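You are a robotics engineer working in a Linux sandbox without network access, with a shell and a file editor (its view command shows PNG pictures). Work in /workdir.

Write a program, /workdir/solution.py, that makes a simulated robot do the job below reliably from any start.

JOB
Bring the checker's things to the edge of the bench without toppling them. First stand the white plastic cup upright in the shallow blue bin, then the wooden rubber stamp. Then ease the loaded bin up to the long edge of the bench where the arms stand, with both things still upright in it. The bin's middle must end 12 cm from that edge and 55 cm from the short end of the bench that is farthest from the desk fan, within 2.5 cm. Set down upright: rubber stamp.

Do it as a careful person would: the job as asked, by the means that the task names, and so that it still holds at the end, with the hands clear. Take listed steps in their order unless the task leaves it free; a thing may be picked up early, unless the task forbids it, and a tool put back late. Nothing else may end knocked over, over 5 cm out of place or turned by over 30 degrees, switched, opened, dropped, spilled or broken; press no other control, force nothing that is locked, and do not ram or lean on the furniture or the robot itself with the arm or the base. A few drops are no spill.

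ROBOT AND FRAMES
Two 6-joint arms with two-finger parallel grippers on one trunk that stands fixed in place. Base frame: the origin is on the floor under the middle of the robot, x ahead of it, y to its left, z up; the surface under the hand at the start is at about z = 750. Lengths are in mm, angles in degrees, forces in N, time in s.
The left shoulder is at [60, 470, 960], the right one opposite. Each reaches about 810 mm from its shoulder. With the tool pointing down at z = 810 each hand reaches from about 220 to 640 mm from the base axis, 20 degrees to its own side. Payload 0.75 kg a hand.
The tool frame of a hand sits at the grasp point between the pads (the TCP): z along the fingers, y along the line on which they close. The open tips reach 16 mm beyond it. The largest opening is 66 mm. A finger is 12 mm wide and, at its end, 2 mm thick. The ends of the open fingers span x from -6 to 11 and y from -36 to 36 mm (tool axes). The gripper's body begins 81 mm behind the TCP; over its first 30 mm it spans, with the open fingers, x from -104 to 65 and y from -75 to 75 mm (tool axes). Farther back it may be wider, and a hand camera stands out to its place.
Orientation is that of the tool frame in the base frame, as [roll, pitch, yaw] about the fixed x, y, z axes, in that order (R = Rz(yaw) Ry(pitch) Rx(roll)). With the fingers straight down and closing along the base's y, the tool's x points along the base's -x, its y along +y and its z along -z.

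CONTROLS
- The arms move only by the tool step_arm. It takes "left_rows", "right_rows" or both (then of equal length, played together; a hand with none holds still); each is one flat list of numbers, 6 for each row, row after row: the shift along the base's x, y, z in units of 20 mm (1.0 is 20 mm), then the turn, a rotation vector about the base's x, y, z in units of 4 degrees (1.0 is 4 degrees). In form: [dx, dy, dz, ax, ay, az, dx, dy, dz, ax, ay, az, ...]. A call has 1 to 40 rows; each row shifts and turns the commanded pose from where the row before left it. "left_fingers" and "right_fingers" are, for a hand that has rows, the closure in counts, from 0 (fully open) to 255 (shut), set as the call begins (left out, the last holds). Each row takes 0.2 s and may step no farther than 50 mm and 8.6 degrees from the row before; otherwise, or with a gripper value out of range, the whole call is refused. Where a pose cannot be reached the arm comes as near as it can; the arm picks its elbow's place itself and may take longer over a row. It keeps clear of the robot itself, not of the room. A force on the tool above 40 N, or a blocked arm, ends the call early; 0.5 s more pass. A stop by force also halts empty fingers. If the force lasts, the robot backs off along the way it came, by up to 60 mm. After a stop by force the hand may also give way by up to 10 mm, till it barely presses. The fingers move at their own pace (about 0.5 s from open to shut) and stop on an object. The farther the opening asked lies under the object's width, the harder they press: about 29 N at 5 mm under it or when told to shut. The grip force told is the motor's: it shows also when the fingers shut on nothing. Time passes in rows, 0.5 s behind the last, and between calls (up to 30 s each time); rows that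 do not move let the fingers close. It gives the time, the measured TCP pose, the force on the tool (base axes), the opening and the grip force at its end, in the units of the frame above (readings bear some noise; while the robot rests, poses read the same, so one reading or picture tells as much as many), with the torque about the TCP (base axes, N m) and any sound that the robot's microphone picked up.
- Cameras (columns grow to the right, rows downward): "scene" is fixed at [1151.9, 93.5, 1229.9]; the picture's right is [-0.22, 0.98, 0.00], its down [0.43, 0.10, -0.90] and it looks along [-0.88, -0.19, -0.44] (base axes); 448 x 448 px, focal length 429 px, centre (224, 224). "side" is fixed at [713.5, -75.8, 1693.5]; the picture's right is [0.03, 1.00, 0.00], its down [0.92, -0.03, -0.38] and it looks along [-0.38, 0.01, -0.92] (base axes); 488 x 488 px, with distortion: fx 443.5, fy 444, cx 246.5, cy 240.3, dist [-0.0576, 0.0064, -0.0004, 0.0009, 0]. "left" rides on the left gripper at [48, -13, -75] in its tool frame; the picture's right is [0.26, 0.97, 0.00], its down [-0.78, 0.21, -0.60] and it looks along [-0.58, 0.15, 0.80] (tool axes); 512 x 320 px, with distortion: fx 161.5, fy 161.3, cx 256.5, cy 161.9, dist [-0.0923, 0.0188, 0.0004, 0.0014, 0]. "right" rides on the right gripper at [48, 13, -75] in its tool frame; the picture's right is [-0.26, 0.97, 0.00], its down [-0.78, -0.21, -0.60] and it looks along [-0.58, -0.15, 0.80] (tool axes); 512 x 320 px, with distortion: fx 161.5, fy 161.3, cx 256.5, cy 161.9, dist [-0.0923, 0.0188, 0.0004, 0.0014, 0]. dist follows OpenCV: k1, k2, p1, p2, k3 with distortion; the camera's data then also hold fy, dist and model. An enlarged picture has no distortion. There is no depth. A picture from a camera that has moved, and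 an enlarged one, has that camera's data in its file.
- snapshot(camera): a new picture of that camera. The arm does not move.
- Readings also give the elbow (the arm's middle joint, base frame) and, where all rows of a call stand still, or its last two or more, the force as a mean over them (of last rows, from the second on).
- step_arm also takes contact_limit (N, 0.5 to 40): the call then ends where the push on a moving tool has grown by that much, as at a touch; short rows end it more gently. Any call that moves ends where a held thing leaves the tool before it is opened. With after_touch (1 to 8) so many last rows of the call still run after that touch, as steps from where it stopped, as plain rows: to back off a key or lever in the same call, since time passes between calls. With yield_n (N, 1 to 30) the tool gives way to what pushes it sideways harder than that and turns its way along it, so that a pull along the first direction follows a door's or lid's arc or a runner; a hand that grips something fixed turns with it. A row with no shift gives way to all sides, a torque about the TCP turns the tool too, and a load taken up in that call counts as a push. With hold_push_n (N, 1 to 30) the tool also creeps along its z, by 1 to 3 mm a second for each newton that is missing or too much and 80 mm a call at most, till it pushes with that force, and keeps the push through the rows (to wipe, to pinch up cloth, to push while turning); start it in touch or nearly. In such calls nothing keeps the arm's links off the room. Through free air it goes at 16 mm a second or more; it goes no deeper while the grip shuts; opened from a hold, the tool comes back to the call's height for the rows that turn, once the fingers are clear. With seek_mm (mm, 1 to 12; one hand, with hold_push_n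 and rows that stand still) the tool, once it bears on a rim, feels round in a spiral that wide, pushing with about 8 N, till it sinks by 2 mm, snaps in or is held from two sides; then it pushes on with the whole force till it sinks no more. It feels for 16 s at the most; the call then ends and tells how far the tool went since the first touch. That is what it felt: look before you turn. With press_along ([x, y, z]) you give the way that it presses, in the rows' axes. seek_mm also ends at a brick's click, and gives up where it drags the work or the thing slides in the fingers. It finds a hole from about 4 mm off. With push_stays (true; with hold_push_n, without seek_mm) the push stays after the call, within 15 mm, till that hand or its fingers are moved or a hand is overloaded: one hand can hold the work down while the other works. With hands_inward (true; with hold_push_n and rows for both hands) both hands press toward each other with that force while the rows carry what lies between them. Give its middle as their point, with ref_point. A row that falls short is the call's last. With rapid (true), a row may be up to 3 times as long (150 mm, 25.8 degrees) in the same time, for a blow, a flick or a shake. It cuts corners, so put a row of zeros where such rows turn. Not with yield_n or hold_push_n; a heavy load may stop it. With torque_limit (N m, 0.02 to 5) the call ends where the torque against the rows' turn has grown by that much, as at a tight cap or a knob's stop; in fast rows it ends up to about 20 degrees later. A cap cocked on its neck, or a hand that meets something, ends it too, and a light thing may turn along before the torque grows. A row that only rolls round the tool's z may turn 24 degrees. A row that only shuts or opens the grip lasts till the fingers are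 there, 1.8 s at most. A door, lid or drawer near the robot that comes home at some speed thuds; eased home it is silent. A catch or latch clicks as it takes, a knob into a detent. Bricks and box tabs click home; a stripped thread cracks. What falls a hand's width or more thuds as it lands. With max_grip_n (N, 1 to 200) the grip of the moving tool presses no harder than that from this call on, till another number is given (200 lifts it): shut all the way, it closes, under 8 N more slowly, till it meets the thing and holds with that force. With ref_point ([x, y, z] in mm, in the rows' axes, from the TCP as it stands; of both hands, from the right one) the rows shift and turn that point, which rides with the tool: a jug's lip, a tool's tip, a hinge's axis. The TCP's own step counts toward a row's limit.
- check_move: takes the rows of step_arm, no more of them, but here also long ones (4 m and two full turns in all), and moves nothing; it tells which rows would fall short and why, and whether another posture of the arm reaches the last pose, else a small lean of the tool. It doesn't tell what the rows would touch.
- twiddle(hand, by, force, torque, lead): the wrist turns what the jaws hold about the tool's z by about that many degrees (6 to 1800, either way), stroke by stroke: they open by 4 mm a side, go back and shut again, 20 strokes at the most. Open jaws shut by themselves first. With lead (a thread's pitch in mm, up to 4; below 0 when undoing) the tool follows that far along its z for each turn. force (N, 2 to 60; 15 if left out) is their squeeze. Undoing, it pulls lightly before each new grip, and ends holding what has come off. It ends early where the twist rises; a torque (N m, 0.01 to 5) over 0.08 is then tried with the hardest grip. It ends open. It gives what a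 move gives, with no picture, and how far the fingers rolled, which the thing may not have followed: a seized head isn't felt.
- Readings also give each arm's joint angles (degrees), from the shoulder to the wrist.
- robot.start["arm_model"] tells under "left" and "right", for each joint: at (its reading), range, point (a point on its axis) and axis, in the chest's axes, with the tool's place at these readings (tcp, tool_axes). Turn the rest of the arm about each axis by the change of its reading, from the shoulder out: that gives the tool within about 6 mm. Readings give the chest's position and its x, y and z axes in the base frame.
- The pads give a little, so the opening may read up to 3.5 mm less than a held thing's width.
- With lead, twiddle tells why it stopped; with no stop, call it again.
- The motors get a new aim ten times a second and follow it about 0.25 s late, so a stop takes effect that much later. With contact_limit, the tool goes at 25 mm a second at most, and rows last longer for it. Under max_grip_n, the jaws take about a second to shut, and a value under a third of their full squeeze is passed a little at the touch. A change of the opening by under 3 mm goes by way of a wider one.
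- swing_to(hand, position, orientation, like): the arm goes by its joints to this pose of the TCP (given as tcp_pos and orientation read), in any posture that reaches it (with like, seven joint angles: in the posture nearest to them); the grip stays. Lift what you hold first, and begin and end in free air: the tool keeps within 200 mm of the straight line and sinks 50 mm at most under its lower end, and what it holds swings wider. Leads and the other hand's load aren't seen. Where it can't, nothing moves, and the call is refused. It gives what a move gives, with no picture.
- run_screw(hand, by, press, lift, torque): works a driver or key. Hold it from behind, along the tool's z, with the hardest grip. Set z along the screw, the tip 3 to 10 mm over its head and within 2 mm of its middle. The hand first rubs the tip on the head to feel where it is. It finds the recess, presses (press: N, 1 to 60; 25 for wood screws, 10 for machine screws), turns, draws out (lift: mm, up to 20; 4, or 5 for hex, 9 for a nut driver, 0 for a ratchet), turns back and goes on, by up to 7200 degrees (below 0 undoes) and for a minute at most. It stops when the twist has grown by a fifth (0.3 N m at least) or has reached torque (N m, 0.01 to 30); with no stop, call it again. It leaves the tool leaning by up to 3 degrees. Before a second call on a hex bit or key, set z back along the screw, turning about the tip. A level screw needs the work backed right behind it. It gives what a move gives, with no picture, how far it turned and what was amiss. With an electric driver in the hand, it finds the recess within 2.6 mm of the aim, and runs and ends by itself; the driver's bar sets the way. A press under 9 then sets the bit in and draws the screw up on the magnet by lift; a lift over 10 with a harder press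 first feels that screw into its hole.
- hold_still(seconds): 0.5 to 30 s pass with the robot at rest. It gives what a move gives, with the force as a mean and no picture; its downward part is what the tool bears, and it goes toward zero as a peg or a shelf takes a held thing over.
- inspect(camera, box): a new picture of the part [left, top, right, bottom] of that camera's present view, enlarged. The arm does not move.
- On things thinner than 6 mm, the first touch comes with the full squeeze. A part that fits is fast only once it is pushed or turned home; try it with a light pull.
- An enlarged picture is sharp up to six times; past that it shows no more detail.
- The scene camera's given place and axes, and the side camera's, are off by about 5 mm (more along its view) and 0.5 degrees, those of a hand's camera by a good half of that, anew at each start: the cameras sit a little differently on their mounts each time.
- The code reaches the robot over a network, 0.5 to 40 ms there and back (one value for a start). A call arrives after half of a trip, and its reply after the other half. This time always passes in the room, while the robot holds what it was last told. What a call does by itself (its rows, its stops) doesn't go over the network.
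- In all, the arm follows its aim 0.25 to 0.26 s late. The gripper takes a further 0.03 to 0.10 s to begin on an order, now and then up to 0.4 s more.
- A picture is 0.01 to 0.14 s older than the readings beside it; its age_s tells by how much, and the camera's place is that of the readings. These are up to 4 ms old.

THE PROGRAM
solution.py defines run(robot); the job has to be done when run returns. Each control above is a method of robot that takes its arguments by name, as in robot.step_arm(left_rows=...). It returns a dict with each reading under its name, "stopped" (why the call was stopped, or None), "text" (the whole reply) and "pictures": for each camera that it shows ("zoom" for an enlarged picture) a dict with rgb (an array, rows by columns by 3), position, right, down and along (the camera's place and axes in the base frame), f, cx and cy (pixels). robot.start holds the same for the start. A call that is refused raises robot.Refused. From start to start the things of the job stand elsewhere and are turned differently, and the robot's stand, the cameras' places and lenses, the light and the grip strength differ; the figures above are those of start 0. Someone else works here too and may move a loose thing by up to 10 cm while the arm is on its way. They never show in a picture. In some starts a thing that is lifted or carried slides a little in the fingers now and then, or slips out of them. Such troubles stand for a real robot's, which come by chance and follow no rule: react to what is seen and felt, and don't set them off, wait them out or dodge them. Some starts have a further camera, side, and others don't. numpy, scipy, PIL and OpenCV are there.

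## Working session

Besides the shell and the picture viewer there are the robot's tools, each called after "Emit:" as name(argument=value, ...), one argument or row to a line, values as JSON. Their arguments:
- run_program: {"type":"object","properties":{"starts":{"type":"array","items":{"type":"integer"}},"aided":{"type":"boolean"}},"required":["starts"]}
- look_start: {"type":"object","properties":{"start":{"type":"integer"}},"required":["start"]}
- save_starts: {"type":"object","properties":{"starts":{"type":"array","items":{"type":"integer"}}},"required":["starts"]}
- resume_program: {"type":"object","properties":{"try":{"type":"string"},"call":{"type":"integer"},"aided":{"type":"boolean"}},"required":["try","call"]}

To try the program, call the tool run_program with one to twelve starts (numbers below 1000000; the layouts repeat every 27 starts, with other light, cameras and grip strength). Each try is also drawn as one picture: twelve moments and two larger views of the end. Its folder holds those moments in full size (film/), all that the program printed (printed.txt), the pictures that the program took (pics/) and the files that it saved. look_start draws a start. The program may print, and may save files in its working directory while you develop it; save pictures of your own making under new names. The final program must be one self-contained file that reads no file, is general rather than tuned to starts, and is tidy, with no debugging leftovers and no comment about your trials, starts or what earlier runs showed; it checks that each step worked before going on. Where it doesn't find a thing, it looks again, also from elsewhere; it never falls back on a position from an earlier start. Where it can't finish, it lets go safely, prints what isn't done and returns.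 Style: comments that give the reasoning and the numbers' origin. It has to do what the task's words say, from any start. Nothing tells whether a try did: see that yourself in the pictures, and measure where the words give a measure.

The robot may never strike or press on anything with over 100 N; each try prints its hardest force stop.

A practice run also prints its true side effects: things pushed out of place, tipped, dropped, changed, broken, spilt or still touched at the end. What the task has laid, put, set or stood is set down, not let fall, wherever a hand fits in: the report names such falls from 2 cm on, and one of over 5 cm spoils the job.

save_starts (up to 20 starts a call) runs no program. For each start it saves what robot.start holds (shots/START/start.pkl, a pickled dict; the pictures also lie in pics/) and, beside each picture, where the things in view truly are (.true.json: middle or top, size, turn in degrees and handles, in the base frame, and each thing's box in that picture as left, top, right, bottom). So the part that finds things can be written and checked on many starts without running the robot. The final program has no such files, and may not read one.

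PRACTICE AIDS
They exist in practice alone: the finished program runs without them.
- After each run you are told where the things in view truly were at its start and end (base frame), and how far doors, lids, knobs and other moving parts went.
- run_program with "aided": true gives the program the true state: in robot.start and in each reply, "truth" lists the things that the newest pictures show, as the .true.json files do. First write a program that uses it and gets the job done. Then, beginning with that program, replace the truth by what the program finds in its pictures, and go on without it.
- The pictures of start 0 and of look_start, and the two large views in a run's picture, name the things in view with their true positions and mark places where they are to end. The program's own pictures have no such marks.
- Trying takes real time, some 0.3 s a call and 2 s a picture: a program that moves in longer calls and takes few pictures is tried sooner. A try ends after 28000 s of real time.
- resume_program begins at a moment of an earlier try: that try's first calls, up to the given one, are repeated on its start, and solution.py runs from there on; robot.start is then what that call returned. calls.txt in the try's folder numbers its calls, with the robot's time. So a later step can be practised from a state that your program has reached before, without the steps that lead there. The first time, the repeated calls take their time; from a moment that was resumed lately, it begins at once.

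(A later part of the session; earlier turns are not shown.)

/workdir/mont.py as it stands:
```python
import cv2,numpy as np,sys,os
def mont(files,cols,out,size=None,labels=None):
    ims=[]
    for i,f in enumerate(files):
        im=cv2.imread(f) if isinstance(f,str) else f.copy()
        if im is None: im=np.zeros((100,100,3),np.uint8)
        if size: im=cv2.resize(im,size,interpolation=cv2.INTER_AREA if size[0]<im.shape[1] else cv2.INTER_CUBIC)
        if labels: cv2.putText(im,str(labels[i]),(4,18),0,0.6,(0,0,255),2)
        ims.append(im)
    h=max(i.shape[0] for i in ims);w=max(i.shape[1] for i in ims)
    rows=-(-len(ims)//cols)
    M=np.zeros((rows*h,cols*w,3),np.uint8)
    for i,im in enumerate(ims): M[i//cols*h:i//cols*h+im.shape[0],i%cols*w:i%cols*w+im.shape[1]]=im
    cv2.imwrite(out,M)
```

```bash
cd /workdir && cat src/p3_things.py src/p4_arm.py
```

```text
def lathe(profile, count=32):
    """Points on the rings (radius, height) of a turned body."""
    angle = np.linspace(0, 2 * np.pi, count, endpoint=False)
    return np.concatenate([np.c_[r * np.cos(angle), r * np.sin(angle), np.full(count, z)] for r, z in profile])


def slab(levels):
    """Points on the rounded rectangles (length in x, length in y, corner radius, height) of a box."""
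    points = []
    for x, y, r, z in levels:
        for a in np.radians(np.arange(0, 360, 18) + 9):
            c, s = np.cos(a), np.sin(a)
            points.append([np.sign(c) * (x / 2 - r) + r * c, np.sign(s) * (y / 2 - r) + r * s, z])
    return np.array(points)


def ramp(x, low, high):
    return np.clip((x - low) / (high - low), 0, 1)


class Shape:
    """A thing's convex parts (origin: middle of its foot), its colour test and the ways it can rest."""

    def __init__(self, name, parts, colour, rests):
        self.name, self.parts, self.colour, self.rests = name, parts, colour, rests
        self.points = np.concatenate(parts)
        self.faces = [np.unique(spatial.ConvexHull(part).equations.round(6), axis=0) for part in parts]
        self.middle = (self.points.min(0) + self.points.max(0)) / 2

    def resting(self, lean, yaw, xy, floor):
        R = turn(UP * yaw) @ turn(np.radians(lean))
        p = np.r_[xy - (R @ self.middle)[:2], floor - (self.points @ R.T)[:, 2].min()]
        return Thing(self, R, p)


class Thing:
    """A shape at a pose, with how well the pictures bore it out (0 to 1)."""

    def __init__(self, shape, R, p, quality=0.0):
        self.shape, self.R, self.p, self.quality = shape, R, p, quality

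    def placed(self, points):
        return np.asarray(points, float) @ self.R.T + self.p

    def local(self, points):
        return (points - self.p) @ self.R

    def moved(self, R, shift):
        return Thing(self.shape, R @ self.R, R @ self.p + shift, self.quality)

    @property
    def middle(self):
        return self.placed(self.shape.middle)

    @property
    def tilt(self):
        return np.degrees(np.arccos(np.clip(self.R[2, 2], -1, 1)))

    @property
    def lowest(self):
        return self.placed(self.shape.points)[:, 2].min()


def cup_colour(red, yellow, light, by_bin):
    """White, or tinted up to half as blue as the bin by the light that the bin throws back."""
    tint = np.clip(-red - yellow, 0, 0.75)
    return (ramp(np.abs(red + 0.35 * tint) / (1 + 2 * tint), 0.075, 0.035) * ramp(light, 0.22, 0.34)
            * ramp(np.abs(yellow + 0.65 * tint) / (1 + 2 * tint), 0.14, 0.08))


def stamp_colour(red, yellow, light, by_bin):
    """Yellower than the pink cloth. In the bin's blue light its shaded sides turn dark grey."""
    shaded = np.maximum(ramp(red + yellow, 0.0, 0.2), ramp(red + yellow, -0.9, -0.5) * ramp(light, 0.5, 0.4))
    return np.maximum(ramp(yellow, 0.09, 0.21) * ramp(red, 0.06, 0.14), by_bin * shaded)


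def bin_colour(red, yellow, light, by_bin):
    return ramp(red + yellow, -0.5, -1.1) * ramp(light, 0.05, 0.1)


CUP_TOP, CUP_RADIUS, CUP_TAPER = 100.0, 36.3, np.radians(4.3)
CUP = Shape("cup", [lathe([(26, 0), (29, 3), (CUP_RADIUS, CUP_TOP)])], cup_colour,
            [((0, 0, 0), 1), ((85.7, 0, 0), 12), ((180, 0, 0), 1)])
KNOB_HEIGHT = 62.0
STAMP = Shape("stamp", [slab([(54, 24, 2, 0), (58, 27, 2, 4), (58, 27, 2, 13.5), (55, 24, 2, 15)]),
                        lathe([(8, 15), (6.5, 32)], 16),
                        lathe([(6.5, 32), (10, 44), (13.8, 54), (15.2, KNOB_HEIGHT), (12.5, 69), (6, 75)], 24)],
              stamp_colour, [((0, 0, 0), -6), ((88, 0, 0), 16), ((0, 105, 0), 16)])
BIN_SIZE, BIN_TOP, BIN_LIP, BIN_FLOOR = np.array([210.0, 303.0]), 78.0, 14.0, 4.0
BIN = Shape("bin", [slab([(*BIN_SIZE, 18, 63), (*BIN_SIZE, 18, 76), (*BIN_SIZE - 4, 16, BIN_TOP)]),
                    slab([(182, 275, 14, 0), (192, 285, 14, 63)])], bin_colour, [((0, 0, 0), -12)])


def likeness(view, shape):
    """How much each pixel has the shape's colour (0 to 1)."""
    if shape not in view.likeness:
        view.likeness[shape] = shape.colour(*view.tints, view.by_bin).astype(np.float32)
    return view.likeness[shape]


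def white_of(plans):
    """The colour cast of a camera, from the cloth's white stripes."""
    ahead = (np.abs(Plan.POINTS[..., :2] - [470, 0]) < [170, 500]).all(-1)
    pixels = np.concatenate([plan.rgb[plan.valid & ahead] for plan in plans])
    pixels = pixels[(pixels.max(1) < 250) & (pixels.sum(1) > np.percentile(pixels.sum(1), 30))]
    log = np.log(pixels + 8)
    red, yellow = log[:, 0] - log[:, 1], log[:, 1] - log[:, 2]
    white = np.percentile(red, 20)
    return np.array([white, np.median(yellow[np.abs(red - white) < 0.015])])


def over_bin(bin_, points, margin=0.0):
    return (np.abs(bin_.local(points)[..., :2]) < BIN_SIZE / 2 + margin).all(-1)


def behind_wall(bin_, points, view):
    """Whether a wall of the bin stands between the points and the camera."""
    if bin_ is None:
        return np.zeros(points.shape[:-1], bool)
    rise = np.clip((bin_.p[2] + BIN_TOP - points[..., 2:]) / np.maximum(view.C[2] - points[..., 2:], 1), 0, 1)
    at_rim = points + rise * (view.C - points)
    within = over_bin(bin_, points, -BIN_LIP)
    crosses = over_bin(bin_, at_rim) | over_bin(bin_, (points + at_rim) / 2)
    return (rise[..., 0] > 0) & np.where(within, ~over_bin(bin_, at_rim, -BIN_LIP - 3), crosses)


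def outline(thing, view):
    """Points of the thing that lie on its outline in this view, and the outward way from each."""
    parts = [thing.placed(part) for part in thing.shape.parts]
    ahead = unit(unit(np.concatenate(parts) - view.C).mean(0))
    across = unit(np.cross(ahead, [0.6, 0.8, 0.01]))
    axes = np.array([across, np.cross(ahead, across), ahead]).T

    def flat(points):
        local = (points - view.C) @ axes
        return local[:, :2] / np.maximum(local[:, 2:], 1e-3)

    hulls = [part[cv2.convexHull(flat(part).astype(np.float32), returnPoints=False).ravel()] for part in parts]
    walls = [unit(np.cross(np.roll(hull, -1, 0) - view.C, hull - view.C)) for hull in hulls]
    spacing = max(np.ptp(thing.shape.points, axis=0).max() / 30, 2 * np.linalg.norm(thing.middle - view.C) / view.f[0])
    points, outward = [], []
    for hull, wall in zip(hulls, walls):
        edge = np.roll(hull, -1, 0) - hull
        lengths = np.linalg.norm(np.cross(edge, unit(hull - view.C)), axis=1)
        ends = np.cumsum(lengths)
        along = np.arange(spacing / 2, ends[-1], spacing)
        k = np.searchsorted(ends, along)
        spots = hull[k] + edge[k] * (1 - (ends[k] - along) / lengths[k])[:, None]
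        free = np.ones(len(k), bool)
        for other in walls:
            if other is not wall:
                free &= ((spots - view.C) @ other.T).max(1) > 0.5
        points.append(spots[free])
        outward.append(wall[k][free])
    return np.concatenate(points), np.concatenate(outward)


def edge_profiles(thing, view, reach, bin_):
    """Samples the picture across the outline. Gives the points, their outward ways, the offsets (mm),
    how much the thing seems to end at each offset, and whether that could be seen."""
    points, outward = outline(thing, view)
    pixel = np.linalg.norm(thing.middle - view.C) / view.f[0]
    step = max(0.4 * pixel, reach / 20)
    width = int(max(2.5, 2 * pixel) / step) + 1
    count = int(reach / step) + 1
    offsets = step * (np.arange(-count - width, count + width) + 0.5)
    uv = view.project(points[:, None] + offsets[:, None] * outward[:, None])

    def either_side(values):
        total = np.cumsum(np.pad(values, ((0, 0), (1, 0))), 1)
        means = (total[:, width:] - total[:, :-width]) / width
        return means[:, :-width], means[:, width:]

    seen = sum(either_side(~view.shows(uv, view.clear) | behind_wall(bin_, points, view)[:, None])) == 0
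    inner, outer = either_side(sample(likeness(view, thing.shape), uv))
    contrast = inner - outer
    if thing.shape is CUP and reach <= 8:
        # Before a white stripe of the cloth the cup's edge shows in brightness alone.
        inner_light, outer_light = either_side(np.log(sample(view.rgb, uv)[..., 1] + 8.0))
        contrast += 0.8 * np.minimum(inner, outer) * ramp(np.abs(inner_light - outer_light), 0.03, 0.12)
    return points, outward, step * np.arange(-count, count + 1), contrast * seen, seen


def fit(thing, views, bin_=None, reaches=(12, 8, 5, 3), give=None):
    """Moves the thing until its outline lies on the pictures' edges, which are sought nearer and nearer.

    The columns of give are the motions (shift of the middle, turn) by which it may well be off;
    by default it slides and turns on its floor."""
    first = thing
    if give is None:
        give = np.diag([20.0, 20.0, 0, 0, 0, 0.4])
    amounts = np.zeros(give.shape[1])
    for reach in reaches:
        slopes, misses, weights = [], [], []
        for view in views:
            points, outward, offsets, contrast, seen = edge_profiles(thing, view, reach, bin_)
            best = (contrast * (1 - 0.4 * (offsets / reach) ** 2)).argmax(1)
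            rows = np.arange(len(best))
            strength = contrast[rows, best] * seen[rows, np.maximum(best - 1, 0)] * seen[rows, (best + 1) % len(offsets)]
            pixel = np.linalg.norm(points - view.C, axis=1) / view.f[0]
            slopes.append(np.c_[outward, np.cross(points - thing.middle, outward)] @ give)
            misses.append(offsets[best])
            # Neighbouring points err alike, so each counts as a fifth of a measurement of 1 mm and a pixel.
            weights.append(0.2 * ramp(strength, 0.25, 0.7) / (1 + pixel ** 2))
        slopes, misses, weights = map(np.concatenate, (slopes, misses, weights))
        change = np.zeros_like(amounts)
        for scale in (1.0, 0.5, 0.3):
            robust = weights / (1 + ((misses - slopes @ change) / (scale * reach)) ** 2) ** 2
            change = np.linalg.solve((slopes.T * robust) @ slopes + np.eye(len(amounts)), slopes.T @ (robust * misses) - amounts)
        amounts += change
        shift, twist = (give @ amounts).reshape(2, 3)
        thing = first.moved(turn(twist), first.middle + shift - turn(twist) @ first.middle)
    thing.quality = quality(thing, views, bin_)
    return thing


def quality(thing, views, bin_):
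    """The share of the outline that has the thing's colour inside it and another outside."""
    total = weight = 0.0
    for view in views:
        _, _, _, contrast, seen = edge_profiles(thing, view, 1.5, bin_)
        seen = seen.all(1)
        if len(seen):
            total += contrast.max(1)[seen].sum() / len(seen)
            weight += seen.mean()
    return total / max(weight, 0.4)


def floor_under(bin_, xy):
    return BENCH_Z + (BIN_FLOOR if bin_ is not None and over_bin(bin_, np.r_[xy, BENCH_Z], -BIN_LIP) else 0)


def search(shape, views, low, high, bin_=None, tries=3):
    """The best fit of the shape, standing or lying, anywhere between the corners low and high."""
    cell = np.ptp(shape.points, axis=0).max() / 20
    pad = 14
    xs, ys = (np.arange(a - pad * cell, b + pad * cell, cell) for a, b in zip(low, high))
    heights = np.arange(8, 100, 16)
    grid = np.stack(np.meshgrid(xs, ys, BENCH_Z + heights, indexing="ij"), -1)
    votes, voters = np.zeros(grid.shape[:3], np.float32), np.zeros(grid.shape[:3], np.float32)
    for view in views:
        uv = view.project(grid)
        seen = view.shows(uv, view.clear) & ~behind_wall(bin_, grid, view)
        votes += seen * sample(likeness(view, shape), uv)
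        voters += seen
    votes = (votes + 0.05) / (voters + 0.2)
    found = []
    for lean, yaws in shape.rests:
        yaws = np.linspace(0, np.pi if yaws < 0 else 2 * np.pi, abs(yaws), endpoint=False)
        scores = np.array([match_volume(votes, shape.resting(lean, yaw, np.zeros(2), 0), cell, heights) for yaw in yaws])
        scores = scores[:, pad:-pad, pad:-pad]
        for _ in range(tries):
            k, i, j = np.unravel_index(scores.argmax(), scores.shape)
            if scores[k, i, j] < 0.2:
                break
            xy = np.array([xs[pad + i], ys[pad + j]])
            guess = shape.resting(lean, yaws[k], xy, floor_under(bin_, xy))
            found.append(fit(guess, views, bin_, reaches=(4 * cell, 3 * cell, 2 * cell, 5, 3)))
            scores[:, max(i - 6, 0):i + 7, max(j - 6, 0):j + 7] = 0
    return sorted(found, key=lambda thing: -thing.quality)


def match_volume(votes, thing, cell, heights):
    """For each place, the mean vote inside the thing less half the mean vote round it."""
    span = np.arange(-14, 15) * cell
    grid = np.stack(np.meshgrid(span, span, heights, indexing="ij"), -1)
    depth = np.full(grid.shape[:3], np.inf)
    for faces in thing.shape.faces:
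        depth = np.minimum(depth, (thing.local(grid) @ faces[:, :3].T + faces[:, 3]).max(-1))
    inside, around = depth < 0, (depth > cell) & (depth < 4 * cell)
    kernel = (inside / inside.sum() - 0.5 * around / around.sum()).astype(np.float32)
    return sum(cv2.filter2D(votes[..., k], -1, kernel[..., k]) for k in range(len(heights)))


FULL_GAP = 66.0
TOOL_DOWN = np.diag([-1.0, 1.0, -1.0])
# Of the seven joint readings the third has no range: the arms have six joints.
JOINTS = [0, 1, 3, 4, 5, 6]
# The sharp corner of each open fingertip in tool axes, as the hand cameras see it.
FINGERTIPS = np.array([[7.5, -33.7, 16.5], [7.5, 33.7, 16.5]])
ROW_SECONDS = 0.2
# From the point where the wrist's three axes meet to the TCP.
WRIST = 200.0


class Trouble(Exception):
    """A step did not work out."""


def wrapped(angle):
    return (angle + np.pi) % (2 * np.pi) - np.pi


def pointing(yaw, tilt=0.0):
    """The tool straight down, tilted forward about its closing line, then turned about the vertical (degrees)."""
    return turn(UP * np.radians(yaw)) @ turn([0, -np.radians(tilt), 0]) @ TOOL_DOWN


def yaw_of(R):
    """The tool's turn about the vertical, taken from its closing line."""
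    return np.arctan2(-R[0, 1], R[1, 1])


class Arm:
    """One arm. Its readings are off by some degrees, so its true pose comes from a model taught by its camera."""

    def __init__(self, robot, name, readings):
        self.robot, self.name, self.readings = robot, name, readings
        model, chest = robot.start["arm_model"][name], np.array(robot.start["chest position"])
        axes = np.array(robot.start["chest axes"])
        self.points = chest + np.array(model["point"])[JOINTS] @ axes
        self.axes = unit(np.array(model["axis"])[JOINTS] @ axes)
        self.zero = np.radians(model["at"])[JOINTS]
        self.limits = np.radians(model["range"])[JOINTS]
        self.tool = (np.array(model["tool_axes"]) @ axes).T, chest + np.array(model["tcp"]) @ axes
        self.shoulder = self.points[1]
        self.side = np.sign(self.shoulder[1])
        # The camera's mount in tool axes, as the robot's data give it.
        right, along = unit(np.array([0.256 * self.side, 0.967, 0])), np.array([-0.577, 0.153 * self.side, 0.803])
        along = unit(along - right * (along @ right))
        self.mount_R = np.array([right, np.cross(along, right), along]).T
        self.mount_p = np.array([48.3, -12.8 * self.side, -75.1])
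        # Six joint offsets, then a shift and a turn of the whole arm.
        self.errors = np.zeros(12)
        self.sightings = []

    @property
    def joints(self):
        return np.radians(self.readings[self.name + "_joint angles"])[JOINTS]

    @property
    def gap(self):
        return self.readings[self.name + "_finger_gap"]

    def chain(self, joints):
        """Tool axes, TCP and Jacobian for each row of joint angles."""
        joints = np.atleast_2d(joints)
        R, t = np.tile(np.eye(3), (len(joints), 1, 1)), np.zeros((len(joints), 3))
        points, axes = [], []
        for k in range(6):
            points.append(R @ self.points[k] + t)
            axes.append(R @ self.axes[k])
            R = R @ turn(np.outer(joints[:, k] - self.zero[k], self.axes[k]))
            t = points[-1] - R @ self.points[k]
        p = R @ self.tool[1] + t
        columns = [np.c_[np.cross(axis, p - point), axis] for point, axis in zip(points, axes)]
        return R @ self.tool[0], p, np.stack(columns, -1)

    def truly(self, joints):
        R, p, slope = self.chain(joints + self.errors[:6])
        whole = turn(self.errors[9:])
        return whole @ R, p @ whole.T + self.errors[6:9], slope

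    @property
    def pose(self):
        R, p, _ = self.truly(self.joints)
        return R[0], p[0]

    @property
    def camera_pose(self):
        R, p = self.pose
        return R @ self.mount_R, p + R @ self.mount_p

    def hide_in(self, view):
        """Masks the gripper's body and the forearm in another camera's view; where lit, they are too grey to tell by colour."""
        R, p = self.pose
        ball = lathe([(25, -38), (45, 0), (25, 38)], 8)
        wrist, elbow = p - WRIST * R[:, 2], np.array(self.readings[self.name + "_elbow"])
        body = np.array(list(itertools.product((-104, 65), (-75, 75), (-81, -135)))) @ R.T + p
        mask = np.zeros(view.clear.shape, np.uint8)
        for lump in (body, np.r_[ball + p - 125 * R[:, 2], ball + wrist], np.r_[ball + wrist, ball + elbow]):
            cv2.fillConvexPoly(mask, cv2.convexHull(view.project(lump).astype(np.int32)), 1)
        view.clear &= mask == 0

    def find_mount(self, views):
        """Corrects the camera's place on the gripper by where it sees the open fingertips."""
        # Only what rides with the camera stays black in all of its pictures.
        bright = np.max([view.rgb.max(2) / view.level for view in views], 0).astype(np.float32)
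        soft = cv2.GaussianBlur(ramp(bright, 0.3, 0.55), (0, 0), 0.8)
        black = np.argwhere(opened(bright < 0.42, 1))[:, ::-1]
        eye = copy.copy(views[0])
        eye.R, eye.C = self.mount_R, self.mount_p
        seen = []
        for tip in FINGERTIPS:
            expected = eye.project(tip)
            way = eye.project(tip + [2, -np.sign(tip[1]), 2]) - expected
            near = black[np.linalg.norm(black - expected, axis=1) < 22]
            if not len(near):
                return
            corner = near[(near @ way).argmax()].astype(np.float32).reshape(1, 1, 2)
            seen.append(cv2.cornerSubPix(soft, corner, (4, 4), (-1, -1), (3, 30, 0.01)).ravel())
        # Half a pixel of measuring error against 3 mm of mounting error.
        best = optimize.least_squares(lambda shift: np.r_[(eye.project(FINGERTIPS - shift) - seen).ravel() / 0.5, shift / 3],
                                      np.zeros(3))
        if best.cost < 10:
            self.mount_p = self.mount_p + best.x

    def learn(self, view):
        """Adds a picture whose true camera pose is known, and fits the errors to all such pictures."""
        self.sightings.append(view)
        joints = np.array([view.joints for view in self.sightings])
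        seen_R = np.array([view.R for view in self.sightings]) @ self.mount_R.T
        seen_p = np.array([view.C for view in self.sightings]) - seen_R @ self.mount_p
        # A sighting is good to 1 mm and 0.2 degrees. The joints are off by 3 degrees, the map by 4 mm and half a degree.
        weights = np.tile(np.repeat([1.0, np.radians(0.2)], 3) ** -2, (len(joints), 1))
        # Sag and play vary with the posture, so the newest counts most.
        weights[-1] *= 8
        trust = np.repeat([np.radians(3), np.radians(3), 4.0, np.radians(0.5)], 3) ** -2
        for _ in range(4):
            R, p, slope = self.truly(joints)
            miss = np.c_[seen_p - p, rotvec_of(seen_R @ R.transpose(0, 2, 1))]
            whole = np.tile(np.eye(6), (len(joints), 1, 1))
            whole[:, :3, 3:] = np.cross(p[:, None], np.eye(3))
            slope = np.concatenate([slope, whole], 2)
            self.errors += np.linalg.solve(np.einsum("nij,ni,nik->jk", slope, weights, slope) + np.diag(trust),
                                           np.einsum("nij,ni,ni->j", slope, weights, miss) - trust * self.errors)

    def heading(self, R, p):
        """The tool's yaw, counted so that it jumps only where the wrist's roll ends: facing its own shoulder."""
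        outward = np.arctan2(*(p - self.shoulder)[1::-1])
        return outward + wrapped(yaw_of(R) - outward)

    def solve(self, R, p):
        """Joint readings that put the tool truly at each pose, and the degrees left to a joint's limit."""
        R, p = np.reshape(R, (-1, 3, 3)), np.reshape(p, (-1, 3))
        joints = np.tile(self.zero, (len(p), 1))
        # The search begins from the start posture, swung and rolled toward the pose.
        outward = np.arctan2(*(np.r_[[self.tool[1]], p] - self.shoulder).T[1::-1])
        joints[:, 0] += (outward[1:] - outward[0]) * np.sign(self.axes[0, 2])
        roll = np.array([yaw_of(each) for each in R]) - outward[1:] - (yaw_of(self.tool[0]) - outward[0])
        joints[:, 5] += roll * np.sign(self.axes[5, 2])
        # A radian of turn weighs as much as the 200 mm from the wrist to the TCP.
        scale = np.repeat([1.0, 200.0], 3)
        for _ in range(25):
            now_R, now_p, slope = self.truly(joints)
            miss = np.c_[p - now_p, rotvec_of(R @ now_R.transpose(0, 2, 1))] * scale
            if np.abs(miss).max() < 0.05:
                break
            slope = slope * scale[:, None]
            normal = slope.transpose(0, 2, 1) @ slope + 100 * np.eye(6)
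            step = np.linalg.solve(normal, slope.transpose(0, 2, 1) @ miss[..., None])[..., 0]
            joints += step / np.maximum(1, np.abs(step).max(1, keepdims=True) / 0.4)
        joints = wrapped(joints)
        spare = np.degrees(np.minimum(joints - self.limits[:, 0], self.limits[:, 1] - joints).min(1))
        return joints, np.where(np.abs(miss).max(1) < 1, spare, -np.inf)

    def rows_to(self, R, p, count):
        """Rows that start and end softly and take the tool straight to a true pose."""
        (from_R, to_R), (from_p, to_p), _ = self.chain(np.r_[[self.joints], self.solve(R, p)[0]])
        spin = self.heading(to_R, to_p) - self.heading(from_R, from_p)
        lean = rotvec_of(turn(-spin * UP) @ to_R @ from_R.T)
        pace = np.minimum(np.minimum(np.arange(count), np.arange(count)[::-1]) + 1, 3)
        share = np.r_[0, np.cumsum(pace) / pace.sum()]
        way = turn(np.outer(share * spin, UP)) @ turn(np.outer(share, lean))
        turns = np.degrees(rotvec_of(way[1:] @ way[:-1].transpose(0, 2, 1)))
        return np.c_[np.outer(np.diff(share), to_p - from_p) / 20, turns / 4]

    def rows_needed(self, R, p, speed):
        now_R, now_p = self.pose
        spin = self.heading(R, p) - self.heading(now_R, now_p)
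        angle = np.degrees(abs(spin) + np.linalg.norm(rotvec_of(turn(-spin * UP) @ R @ now_R.T)))
        # 6.5 degrees keeps a row under its limit of 8.6; the soft start and end add two rows.
        steady = max(np.linalg.norm(p - now_p) / (speed * ROW_SECONDS), angle / 6.5)
        return 1 if steady < 0.7 else int(min(steady + 3, 38))

    def step(self, **arguments):
        reply = self.robot.step_arm(**arguments)
        self.readings.update(reply)
        return reply["stopped"]

    def off(self, R, p):
        """How far the tool is from a pose: mm, with a degree counted as 1.5 mm (the length of a held thing)."""
        now_R, now_p = self.pose
        return max(np.linalg.norm(p - now_p), 1.5 * np.degrees(np.linalg.norm(rotvec_of(R @ now_R.T))))

    def move(self, R, p, speed=170, within=15.0, tries=4):
        """Goes straight to a true pose. The soft joints fall short, so it adds the rest till it is within reach."""
        for _ in range(tries):
            go_together({self: (R, p)}, speed)
            LOG('move',self.name,p,self.pose[1]-p,np.degrees(rotvec_of(self.pose[0]@R.T)))
            if self.off(R, p) < within:
                break

    def fingers(self, gap):
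        counts = int(round(255 * (1 - gap / FULL_GAP)))
        self.step(**{self.name + "_rows": [0] * 24, self.name + "_fingers": counts})


def go_together(poses, speed=170):
    """One call that moves each arm to its pose. Two still rows at the end let the lagging joints arrive."""
    count = max(arm.rows_needed(R, p, speed) for arm, (R, p) in poses.items())
    rows = {arm.name + "_rows": arm.rows_to(R, p, count).ravel().tolist() + [0] * 12 for arm, (R, p) in poses.items()}
    stopped = next(iter(poses)).step(**rows)
    if stopped:
        raise Trouble(f"a move was stopped: {stopped}")
```

```bash
cd /workdir && cat src/p5_room.py src/p6_bench.py src/p7_plan.py
```

```text
class Mosaic:
    """The plans of the survey blended into one, each cell mostly from the views that show it sharpest."""

    def __init__(self, plans):
        weights = [cv2.blur((plan.valid * plan.sharpness ** 3).astype(np.float32), (5, 5)) * plan.valid for plan in plans]
        total = sum(weights)
        self.valid = total > 0
        self.detail = sum(plan.detail * (weight / (total + 1e-9))[..., None] for plan, weight in zip(plans, weights))


class Room:
    """The robot's two arms and its cameras, all tied to one map of the bench."""

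    def __init__(self, robot):
        self.robot = robot
        readings = dict(robot.start)
        self.arms = {name: Arm(robot, name, readings) for name in ("left", "right")}
        self.fixed = [name for name in robot.start["pictures"] if name not in self.arms]
        self.reference, self.mosaic = {}, None

    def snapshot(self, camera):
        white = self.reference[camera].white if camera in self.reference else (0.0, 0.0)
        view = View(self.robot.snapshot(camera=camera)["pictures"][camera], camera, white)
        if camera in self.arms:
            view.joints = self.arms[camera].joints
        return view

    def both_to(self, x, y, z, yaw=0, tilt=0):
        go_together({arm: (pointing(arm.side * yaw, tilt), np.array([x, arm.side * y, z], float))
                     for arm in self.arms.values()})

    def survey(self):
        """Pictures the bench from above with both hands, and finds from the cloth's print where they truly were."""
        views = []
        for x, y in ((340, 160), (460, 200), (480, 430), (290, 400), (310, 600)):
            self.both_to(x, y, 1080)
            views += [self.snapshot(name) for name in self.arms]
        views += [self.snapshot(name) for name in self.fixed]
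        # 24 mm is under half the cloth's stripe period; one hand's views err alike, so they are tied first.
        tie_views(views, 24, same_camera=True)
        tie_views(views, 24)
        tie_views(views, 8)
        plans = [Plan(view) for view in views]
        self.mosaic = Mosaic(plans)
        for camera in list(self.arms) + self.fixed:
            own = [view for view in views if view.camera == camera]
            white = white_of([plan for plan, view in zip(plans, views) if view.camera == camera])
            for view in own:
                view.balance(white)
            self.reference[camera] = own[-1]
            if camera in self.arms:
                self.arms[camera].find_mount(own)
                for view in own:
                    self.arms[camera].learn(view)
        return views, plans

    def picture(self, camera):
        """A new picture with its camera's true pose."""
        view, known = self.snapshot(camera), self.reference[camera]
        view.R, view.C = known.R, known.C
        if camera in self.fixed:
            for arm in self.arms.values():
                arm.hide_in(view)
        else:
            arm = self.arms[camera]
            view.R, view.C = view.R0, view.C0 = arm.camera_pose
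            view.doubt = (3.0, 0.6)
            here, there = match_plans(Plan(view), self.mosaic, 14)
            if len(here) >= 20:
                adjust([view], [(view, rays_to(view, here), None, there)])
                arm.learn(view)
            LOG('reg',camera,len(here),view.C-view.C0,np.degrees(rotvec_of(view.R@view.R0.T)))
        return view


def fan_evidence(view):
    """How fan-like each place on the bench looks in this view (0 to 1).

    The fan is a white foot 170 mm across, with the pink cloth round it and blue blades 265 mm above it."""
    places = np.stack(np.meshgrid(np.arange(250, 1000, 15.0), np.arange(-1300, 1300, 15.0), BENCH_Z), -1).reshape(-1, 3)
    red, yellow, _ = view.tints

    def share(image, profile):
        uv = view.project(places[:, None] + lathe(profile, 12))
        seen = view.shows(uv, view.clear)
        return (sample(image.astype(np.float32), uv) * seen).sum(1) / np.maximum(seen.sum(1), 6 * len(profile))

    foot = share(likeness(view, CUP), [(40, 25), (65, 20)])
    cloth = share(ramp(red, 0.04, 0.1), [(110, 0), (135, 0)])
    blades = share(ramp(red + yellow, -0.12, -0.3), [(r, z) for r in (20, 50) for z in (205, 235, 265, 295)])
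    # The cloth is half pink, and wires and gaps leave a third of the head blue.
    return np.minimum(foot, np.minimum(cloth / 0.5, blades / 0.33))


def bench_edge(plans, axis, outward, span, lengthwise):
    """The line where the bright cloth gives way to the floor, across the plan's given axis (0: x, 1: y).

    It is sought within span, from the stretch lengthwise. Gives a point, the unit normal into the bench,
    and the length (mm) along which the step was seen."""
    across = np.arange(span[0] - 30, span[1] + 30, 1.0)[::-outward]
    along = np.arange(*lengthwise, 4.0)
    light = [np.log(plan.rgb.sum(2) + 20) for plan in plans]
    best = (0.0, None, None)
    for slope in np.arange(-0.04, 0.041, 0.005):
        grid = np.stack(np.broadcast_arrays(across[:, None] + slope * (along - along.mean()), along), -1)
        cells = ((grid if axis == 0 else grid[..., ::-1]) - PLAN_ORIGIN)[..., ::-1] / CELL
        votes, voters = 0, 0
        for plan, values in zip(plans, light):
            values, blind = sample(values, cells), sample((~plan.valid).astype(np.float32), cells)
            weight = sample(plan.sharpness, cells) ** 2 * (cv2.blur(blind, (1, 25)) < 0.001)
            # A step counts if it shows both right at the line and 25 mm to either side, which print does not.
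            steps = [np.roll(blurred, -(width + 1) // 2, 0) - np.roll(blurred, (width + 1) // 2, 0)
                     for width in (5, 25) for blurred in [cv2.blur(values, (1, width))]]
            votes, voters = votes + weight * ramp(np.minimum(steps[0], 0.6) * ramp(steps[1], 0.1, 0.3), 0.03, 0.5), voters + weight
        length = 4 * (votes / (voters + 0.01))[30:-30].sum(1)
        if length.max() > best[0]:
            order = slice(None, None, 1 if axis == 0 else -1)
            best = (length.max(), np.array([across[30 + length.argmax()], along.mean()])[order],
                    -outward * unit(np.array([1, -slope]))[order])
    return best[1], best[2], best[0]


# Upper arm and forearm add up to 606 mm; at 597 the elbow is still bent by 20 degrees.
STRETCH = 597.0
# The robot's own table: its front edge and its top.
TABLE_X, TABLE_Z = 165.0, 838.0
# With the TCP this high the fingertips pass 30 mm over a standing cup.
TRAVEL_Z = 900.0


def gripper_points(gap):
    """Points on the fingers, which thicken toward their roots, and on the near end of the gripper's body."""
    points = []
    for z in np.arange(16, -81, -8):
        swell = min((16 - z) / 56, 1)
        points += list(itertools.product((-6 - 6 * swell, 1, 8 + 8 * swell),
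                                         np.outer((-1, 1), (gap / 2, gap / 2 + 3 + 19 * swell)).ravel(), [z]))
    body = itertools.product(np.linspace(-104, 65, 9), np.linspace(-75, 75, 8), (-81, -111))
    return np.array(points + list(body))


def distance_to(thing, points):
    """Roughly how far each point is from the thing; the cup and the bin are hollow."""
    local = thing.local(points)
    if thing.shape is BIN:
        beyond = (np.abs(local[:, :2]) - BIN_SIZE / 2).max(1)
        walls = np.maximum(np.abs(beyond + BIN_LIP / 2) - BIN_LIP / 2, local[:, 2] - BIN_TOP)
        return np.minimum(walls, np.maximum(beyond, local[:, 2] - BIN_FLOOR))
    if thing.shape is CUP:
        beyond = np.hypot(local[:, 0], local[:, 1]) - cup_radius(local[:, 2])
        return np.maximum(np.abs(beyond), np.abs(local[:, 2] - CUP_TOP / 2) - CUP_TOP / 2)
    return np.min([(local @ faces[:, :3].T + faces[:, 3]).max(1) for faces in thing.shape.faces], 0)


def cup_radius(height):
    """The radius of the middle of the cup's wall, which is 1.6 mm thick."""
    return CUP_RADIUS - 0.8 - (CUP_TOP - height) * np.tan(CUP_TAPER)


def clearance(points, things):
    gaps = [points[:, 2] - BENCH_Z, np.maximum(points[:, 0] - TABLE_X, points[:, 2] - TABLE_Z)]
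    return np.min(gaps + [distance_to(thing, points) for thing in things])


def hover_over(p, lift):
    return np.r_[p[:2], max(p[2] + lift, TRAVEL_Z)]


def choose(arm, options, gap, things, lift):
    """The cheapest option (cost, R, p, ...) that the arm reaches, also from `lift` mm above, without touching things."""
    if not options:
        return None
    cost, R, p = (np.array([option[k] for option in options]) for k in range(3))
    above = np.array([hover_over(each, lift) for each in p])
    stretch = np.maximum(*(np.linalg.norm(each - WRIST * R[:, :, 2] - arm.shoulder, axis=1) for each in (p, above)))
    outward = np.arctan2(*(p - arm.shoulder).T[1::-1])
    roll = wrapped(np.arctan2(-R[:, 0, 1], R[:, 1, 1]) - outward)
    # A stretched arm sags and a rolled wrist is near its limit.
    cost = cost + 3 * ramp(stretch, 540, STRETCH) ** 2 + (roll / np.radians(90)) ** 2
    hand = gripper_points(gap)
    for k in np.argsort(cost):
        if stretch[k] > STRETCH or abs(roll[k]) > np.radians(150):
            continue
        points = hand @ R[k].T + p[k]
        if (clearance(np.concatenate([points + UP * rise for rise in (0, 15, 30, 50)]), things) > 5
                and arm.solve([R[k], R[k]], [p[k], above[k]])[1].min() > 8):
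            return (cost[k],) + tuple(options[k][1:])
    return None


def grip_on(shape, tilt, side):
    """The tool's pose in a standing thing's frame. The cup is wider than the jaws open, so they pinch its wall."""
    R = pointing(0, tilt)
    if shape is STAMP:
        # The knob lies 5 mm behind the TCP, which leaves it 21 mm of pad.
        return R, KNOB_HEIGHT * UP + 5 * R[:, 2]
    height = CUP_TOP - 12
    return turn([-side * CUP_TAPER, 0, 0]) @ R, np.array([0, side * cup_radius(height), height])


TURNS = turn(np.outer(np.radians(np.arange(0, 360, 15)), UP))
# The jaws' opening round a thing: 12 mm or more to either side of it.
OPENING = {CUP: 36.0, STAMP: 60.0, BIN: 40.0}
# Carried this much higher than it stood, a thing passes 22 mm over the bin's rim.
CARRY = BIN_TOP + 22


def grasp_options(thing, grip):
    R, p = grip
    return [(0.0, thing.R @ about @ R, thing.placed(about @ p)) for about in TURNS]


def setting_options(shape, grip, spots):
    R, p = grip
    return [(cost, about @ R, spot + about @ p, spot) for cost, spot in spots for about in TURNS]


def spots_in_bin(shape, bin_, others):
    """Places on the bin's floor, 15 mm or more from its walls. The cup is best on the right and the stamp on the left."""
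    spots = []
    for offset in itertools.product((-40, -20, 0, 20, 40), range(-88, 89, 22), [BIN_FLOOR]):
        spot = bin_.placed(offset)
        apart = min([distance_to(other, spot + lathe([(34, 15), (34, 40)], 12)).min() for other in others], default=99)
        if apart > 20:
            best = bin_.p + [-20, -70 if shape is CUP else 70, BIN_FLOOR]
            spots.append((np.sum((spot - best) ** 2) / 70 ** 2 + 2 * ramp(apart, 60, 20), spot))
    return spots


def plan_transfer(arms, thing, spots, others):
    """The best way (cost, arm, tool axes, TCP) to take the thing so that the same hand can stand it on one of the spots."""
    ways = []
    sides = (1, -1) if thing.shape is CUP else (1,)
    for arm, tilt, side in itertools.product(arms, (0, 10, 20, 30, 40), sides):
        grip = grip_on(thing.shape, tilt, side)
        take = choose(arm, grasp_options(thing, grip), OPENING[thing.shape], others, 70)
        put = take and choose(arm, setting_options(thing.shape, grip, spots), OPENING[thing.shape], others, CARRY)
        if put:
            ways.append((take[0] + put[0] + (tilt / 20) ** 2, arm, take[1], take[2]))
    return min(ways, key=lambda way: way[0], default=None)
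```

```bash
cd /workdir && cat src/p8_job.py; cat dev.py show.py lst.py; df -h /workdir; du -sh runs; nproc; free -g
```

```text
GOAL_FROM_EDGE, GOAL_FROM_END, GOAL_WITHIN = 120.0, 550.0, 25.0
# The part of the bench in which the hands can work.
WORK_LOW, WORK_HIGH = np.array([190.0, -650.0]), np.array([780.0, 650.0])
# Under this share of its outline a thing counts as not seen.
SEEN = 0.45


class Job:
    def __init__(self, robot):
        self.room = Room(robot)
        self.arms = list(self.room.arms.values())
        self.things = {}
        self.goal = self.inward = None

    # Seeing

    def others(self, shape):
        return [thing for other, thing in self.things.items() if other is not shape]

    def locate(self, shape, views):
        """The thing as these views show it: followed from where it was, else sought all over the bench."""
        bin_ = None if shape is BIN else self.things.get(BIN)
        found = []
        if shape in self.things:
            last = self.things[shape]
            found.append(fit(last, views, bin_))
            if found[0].quality > SEEN + 0.1 and np.linalg.norm(found[0].middle - last.middle) < 5:
                return found[0]
        found += search(shape, views, WORK_LOW, WORK_HIGH, bin_)
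        best = max(found, key=lambda thing: thing.quality, default=None)
        return best if best is not None and best.quality > SEEN else None

    def pictures(self, *arms):
        return [self.room.picture(camera) for camera in [arm.name for arm in arms] + self.room.fixed]

    def look_at(self, shape, arm):
        """Finds the thing anew. Gives how far it is from where it was last seen."""
        views = self.pictures(arm)
        thing = self.locate(shape, views)
        KEEP(views, [thing], 'look_at')
        if thing is None:
            raise Trouble(f"the {shape.name} is not to be seen")
        last, self.things[shape] = self.things[shape], thing
        return np.linalg.norm(thing.middle - last.middle)

    def find_all(self, views):
        for shape in (BIN, CUP, STAMP):
            thing = self.locate(shape, views)
            if thing is None:
                raise Trouble(f"the {shape.name} is not to be seen")
            self.things[shape] = thing
        KEEP(views, list(self.things.values()), 'all')

    def look_over(self):
        """Looks at all three things from above, with both hands."""
        self.room.both_to(400, 190, 1060)
        views = [self.room.picture(arm.name) for arm in self.arms]
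        self.room.both_to(*PARK)
        self.find_all(views + self.pictures())

    def find_goal(self, plans):
        views = []
        for pose in ((340, 430, 1100, 58, 55), (330, 560, 1110, 52, 52)):
            self.room.both_to(*pose)
            views.append([self.room.picture(arm.name) for arm in self.arms])
        self.room.both_to(*PARK)
        evidence = [np.mean([fan_evidence(view) for view in own], 0).max() for own in zip(*views)]
        LOG('fan', np.array(evidence) * 100)
        if max(evidence) < 0.45 or min(evidence) > 0.7 * max(evidence):
            raise Trouble("the fan is not to be seen")
        side = int(self.arms[np.argmin(evidence)].side)
        edge, inward, edge_seen = bench_edge(plans, 0, -1, (140, 450), (-600, 600))
        end, back, end_seen = bench_edge(plans, 1, side, sorted((side * 350, side * 950)), (edge[0] + 10, edge[0] + 410))
        if min(edge_seen, end_seen) < 100:
            raise Trouble("the bench's edges are not to be seen")
        self.goal = np.linalg.solve([inward, back], [inward @ edge + GOAL_FROM_EDGE, back @ end + GOAL_FROM_END])
        self.inward = inward
        LOG('goal', self.goal, edge_seen, end_seen)

    # Moving things

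    def park(self, arm):
        R, p = arm.pose
        if p[2] < TRAVEL_Z - 10:
            arm.move(R, hover_over(p, 0))
        x, y, z = PARK
        if np.linalg.norm(p - [x, arm.side * y, z]) > 40:
            arm.move(pointing(0), np.array([x, arm.side * y, z], float), speed=220, tries=1)

    def take(self, shape, arm, R, p):
        """Grips the thing. Gives False, with nothing touched, if it was moved meanwhile."""
        for other in self.arms:
            if other is not arm:
                self.park(other)
        planned = self.things[shape]
        arm.fingers(OPENING[shape])
        arm.move(R, hover_over(p, 70), within=5)
        for _ in range(6):
            if self.look_at(shape, arm) < 2.5:
                break
        if np.linalg.norm(self.things[shape].middle - planned.middle) > 15:
            return False
        p = p + self.things[shape].middle - planned.middle
        arm.move(R, p + 30 * UP, speed=100, within=3)
        arm.move(R, p, speed=60, within=2)
        before = self.things[shape]
        if self.look_at(shape, arm) > 6:
            arm.move(R, hover_over(p, 70), speed=100)
            return False
        p = p + self.things[shape].middle - before.middle
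        if arm.off(R, p) > 2.5:
            arm.move(R, p, speed=60, within=2)
        arm.fingers(0)
        LOG('grip', arm.gap, arm.readings[arm.name + '_finger_force'], arm.pose[1] - p)
        return True

    def in_hand(self, arm, held, views):
        """Where the thing is in the hand (a pose in tool axes), from where it was there."""
        R, p = arm.pose
        thing = held.moved(R, p)
        # Between flat pads it can slide along them and swing about the closing line, and hardly any other way.
        shifts = [np.r_[axis, 0, 0, 0] for axis in (R * [4, 1, 5]).T]
        twists = np.radians([R[:, 0], 6 * R[:, 1], 4 * thing.R[:, 2]])
        give = np.r_[shifts, np.c_[np.cross(twists, thing.middle - p), twists]].T
        thing = fit(thing, views, self.things[BIN], (8, 5, 3, 3), give)
        KEEP(views, [thing], 'in_hand')
        if arm.gap < 1:
            raise Trouble(f"the {held.shape.name} is not in the hand")
        now = thing.moved(R.T, -R.T @ p)
        LOG('held', now.p, now.p - held.p, np.degrees(rotvec_of(now.R @ held.R.T)), arm.gap)
        return now

    def carry(self, shape, arm, spots):
        """Lifts the gripped thing and stands it on the best of the spots."""
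        R, p = arm.pose
        held = self.things[shape].moved(R.T, -R.T @ p)
        arm.move(R, p + 25 * UP, speed=60)
        held = self.in_hand(arm, held, self.pictures(arm))
        arm.move(R, p + CARRY * UP, speed=120)

        def standing():
            """The tool's pose in the frame of the thing stood upright, facing forward."""
            R = arm.pose[0]
            up = R @ held.R[:, 2]
            R = turn(np.cross(up, UP)) @ R
            R = turn(-yaw_of(R) * UP) @ R
            return R, -R @ held.p

        for _ in range(4):
            put = choose(arm, setting_options(shape, standing(), spots()), OPENING[shape], self.others(shape), CARRY)
            if put is None:
                raise Trouble(f"there is no way to set the {shape.name} down")
            _, R, p, spot = put
            arm.move(R, p + CARRY * UP, speed=150, within=6)
            if self.look_at(BIN, arm) < 5:
                break
        for height, within in ((20, 3), (-1, 2)):
            held = self.in_hand(arm, held, self.pictures(arm))
            about = turn(yaw_of(R) * UP)
            R, p = about @ standing()[0], spot + about @ standing()[1]
            arm.move(R, p + height * UP, speed=40 + 2 * height, within=within, tries=3)
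        arm.fingers(OPENING[shape])
        self.things[shape] = Thing(shape, turn(yaw_of(R @ held.R) * UP), spot)
        arm.move(R, p + 30 * UP, speed=60, tries=1)
        arm.move(R, hover_over(p, 70), speed=120, tries=1)
        self.look_at(shape, arm)

    def stands_in_bin(self, shape):
        thing = self.things[shape]
        return thing.tilt < 10 and over_bin(self.things[BIN], thing.p, -BIN_LIP - 15)

    def relay_spots(self, arm):
        """Free places on the bench along its near edge, where the bin is to pass, best in easy reach of this arm."""
        spots = [np.array([self.goal[0] + dx, y, BENCH_Z]) for dx in (-30, 0, 30) for y in range(-200, 201, 25)]
        return [(((np.linalg.norm((spot - arm.shoulder)[:2]) - 480) / 40) ** 2, spot) for spot in spots]

    def move_toward_bin(self, shape):
        thing = self.things[shape]

        def spots():
            return spots_in_bin(shape, self.things[BIN], [other for other in self.others(shape) if other.shape is not BIN])

        way = plan_transfer(self.arms, thing, spots(), self.others(shape))
        if way is None or way[0] > 6:
            placer = min(self.arms, key=lambda arm: np.linalg.norm(arm.shoulder - self.things[BIN].p))

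            def spots():
                return [(cost, spot) for cost, spot in self.relay_spots(placer)
                        if min(distance_to(other, spot + lathe([(0, 20), (0, 70)], 1)).min() for other in self.others(shape)) > 80
                        and not over_bin(self.things[BIN], spot)]

            way = plan_transfer([arm for arm in self.arms if arm is not placer], thing, spots(), self.others(shape))
        if way is None:
            raise Trouble(f"no hand can bring the {shape.name} to the bin")
        LOG('way', shape.name, way[0], way[1].name, way[3], np.degrees(yaw_of(way[2])), np.degrees(np.arccos(-way[2][2, 2])))
        if self.take(shape, *way[1:]):
            self.carry(shape, way[1], spots)

    def slide_bin(self):
        bin_ = self.things[BIN]
        rest = np.r_[self.goal - bin_.p[:2], 0]
        axes = [sign * bin_.R[:, k] for k in (0, 1) for sign in (1, -1)]
        toward = max(axes, key=lambda axis: -axis[0])
        if rest @ toward > 40:
            shift = toward * (rest @ toward)
        else:
            shift = rest
        best = None
        for share in (1, 0.75, 0.5, 0.3):
            for arm in self.arms:
                options = []
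                for k, sign in itertools.product((0, 1), (1, -1)):
                    normal, along = sign * bin_.R[:, k], bin_.R[:, 1 - k]
                    for offset, flip, tilt in itertools.product((0, -15, 15, -30, 30), (1, -1), (-20, -10, 0, 10, 20, 30)):
                        arm_ = normal * (BIN_SIZE[k] - BIN_LIP) / 2 + along * offset
                        R = pointing(np.degrees(np.arctan2(*(flip * normal)[1::-1])) - 90, tilt)
                        p = bin_.p + arm_ + (BIN_TOP - 12) * UP
                        lever = np.cross(arm_, unit(shift))[2]
                        cost = (lever / 25) ** 2 + 6 * (arm_ @ shift < 0) + (tilt / 20) ** 2
                        end = p + share * shift
                        if np.linalg.norm(end - WRIST * R[:, 2] - arm.shoulder) < STRETCH and cost < 12:
                            options.append((cost, R, p))
                way = choose(arm, options, OPENING[BIN], list(self.things.values()), 70)
                if way is not None and (best is None or way[0] + 12 * (1 - share) < best[0]):
                    best = (way[0] + 12 * (1 - share), arm, way[1], way[2], share * shift)
        if best is None:
            raise Trouble("no hand can slide the bin")
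        _, arm, R, p, shift = best
        LOG('slide', best[0], arm.name, p, shift, np.degrees(yaw_of(R)), np.degrees(np.arccos(-R[2, 2])))
        if not self.take(BIN, arm, R, p):
            return
        R, p = arm.pose
        legs = int(np.linalg.norm(shift) / 45) + 1
        start = dict(self.things)
        for k in range(1, legs + 1):
            arm.move(R, p + shift * k / legs + UP, speed=50, within=4 if k == legs else 15)
            self.things = {shape: thing.moved(np.eye(3), np.r_[(arm.pose[1] - p)[:2], 0]) for shape, thing in start.items()}
        self.look_at(BIN, arm)
        R, p = arm.pose
        arm.fingers(OPENING[BIN])
        arm.move(R, p + 30 * UP, speed=60, tries=1)
        arm.move(R, hover_over(p, 70), speed=120, tries=1)
        self.find_all(self.pictures(arm))

    def work(self):
        views, plans = self.room.survey()
        self.find_all(views)
        self.find_goal(plans)
        for _ in range(10):
            try:
                if not self.stands_in_bin(CUP):
                    self.move_toward_bin(CUP)
                elif not self.stands_in_bin(STAMP):
                    self.move_toward_bin(STAMP)
                elif np.linalg.norm(self.things[BIN].p[:2] - self.goal) > 8:
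                    self.slide_bin()
                else:
                    break
            except Trouble as trouble:
                print(trouble)
                LOG('TROUBLE', trouble)
                KEEP(self.pictures(*self.arms), [], 'trouble')
                for arm in self.arms:
                    arm.fingers(FULL_GAP)
                    self.park(arm)
                self.look_over()
        for arm in self.arms:
            self.park(arm)
        print('bin', self.things[BIN].p, 'goal', self.goal)


PARK = (310, 560, 1060)


def run(robot):
    Job(robot).work()
import glob,pickle,sys,time
exec(''.join(open(f).read() for f in sorted(glob.glob('/workdir/src/p[0-9]*.py'))))
from mont import mont
from lst import truth
np.set_printoptions(precision=1,suppress=True,linewidth=200)
def draw(v,things,k=2,crop=None):
    im=cv2.resize(v.rgb[...,::-1],None,fx=k,fy=k,interpolation=cv2.INTER_CUBIC)
    for t in things:
        for u in v.project(outline(t,v)[0]): cv2.circle(im,tuple(np.rint((u+.5)*k-.5).astype(int).tolist()),1,(0,0,255),-1)
    if crop:
        u=np.rint(np.clip(v.project(things[0].middle)*k,crop,v.size*k-crop)).astype(int); im=im[u[1]-crop:u[1]+crop,u[0]-crop:u[0]+crop]
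    return im
def yaw_t(t): return np.degrees(np.arctan2(t.R[1,0],t.R[0,0]))
def load_views(path):
    V=[]
    for d in pickle.load(open(path,'rb')):
        v=View.__new__(View); v.__dict__.update(d); V.append(v)
    return V
from dev import *
SH={s.name:s for s in(CUP,STAMP,BIN)}
def load_look(run,n):
    tag,D,T=pickle.load(open(f'runs/{run}/look{n:02d}.pkl','rb'));V=[]
    for d in D:
        v=View.__new__(View); v.__dict__.update(d); v.balance(v.white); V.append(v)
    return V,[Thing(SH[a],R,p,q) for a,R,p,q in T]
if __name__=='__main__':
    ims=[]
    for a in sys.argv[1:]:
        run,ns=a.split(':')
        for n in ns.split(','):
            V,T=load_look(run,int(n))
            ims.append([draw(V[0],T,1)]+[draw(v,T,2,160) if T else cv2.resize(v.rgb[...,::-1],(320,320)) for v in V[1:] if v.camera in('scene','side')][:2])
    mont([np.hstack(r) for r in ims],1 if len(ims)<3 else 2,'v/a.png')
import json,glob,pickle,sys,os
def truth(s):
    T={}
    for f in glob.glob(f'shots/{s}/pics/*.true.json'):
        for t in json.load(open(f))['things']: T[t['name']]=t
    return T
if __name__=='__main__':
  names=set()
  for s in sorted(int(x) for x in os.listdir('shots')):
    T=truth(s); names|=set(T)
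    d=pickle.load(open(f'shots/{s}/start.pkl','rb'))
    g=lambda n:[int(v) for v in T[n].get('centre',T[n].get('top'))[:2]] if n in T else None
    b=g('bare bench strip')
    print(s,'side' in d['pictures'],'strip',b,'cup',g('reject cup'),'stamp',g('rubber stamp'),T['rubber stamp']['yaw'],'bin',g('shallow bin'),T['shallow bin']['yaw'],'goal',[b[0]-10,b[1]+230])
  print(names)
Filesystem      Size  Used Avail Use% Mounted on
/dev/vda        252G  2.9G   79G   4% /
1.4G	runs
2
               total        used        free      shared  buff/cache   available
Mem:               3           0           3           0           0           3
Swap:              0           0           0
```

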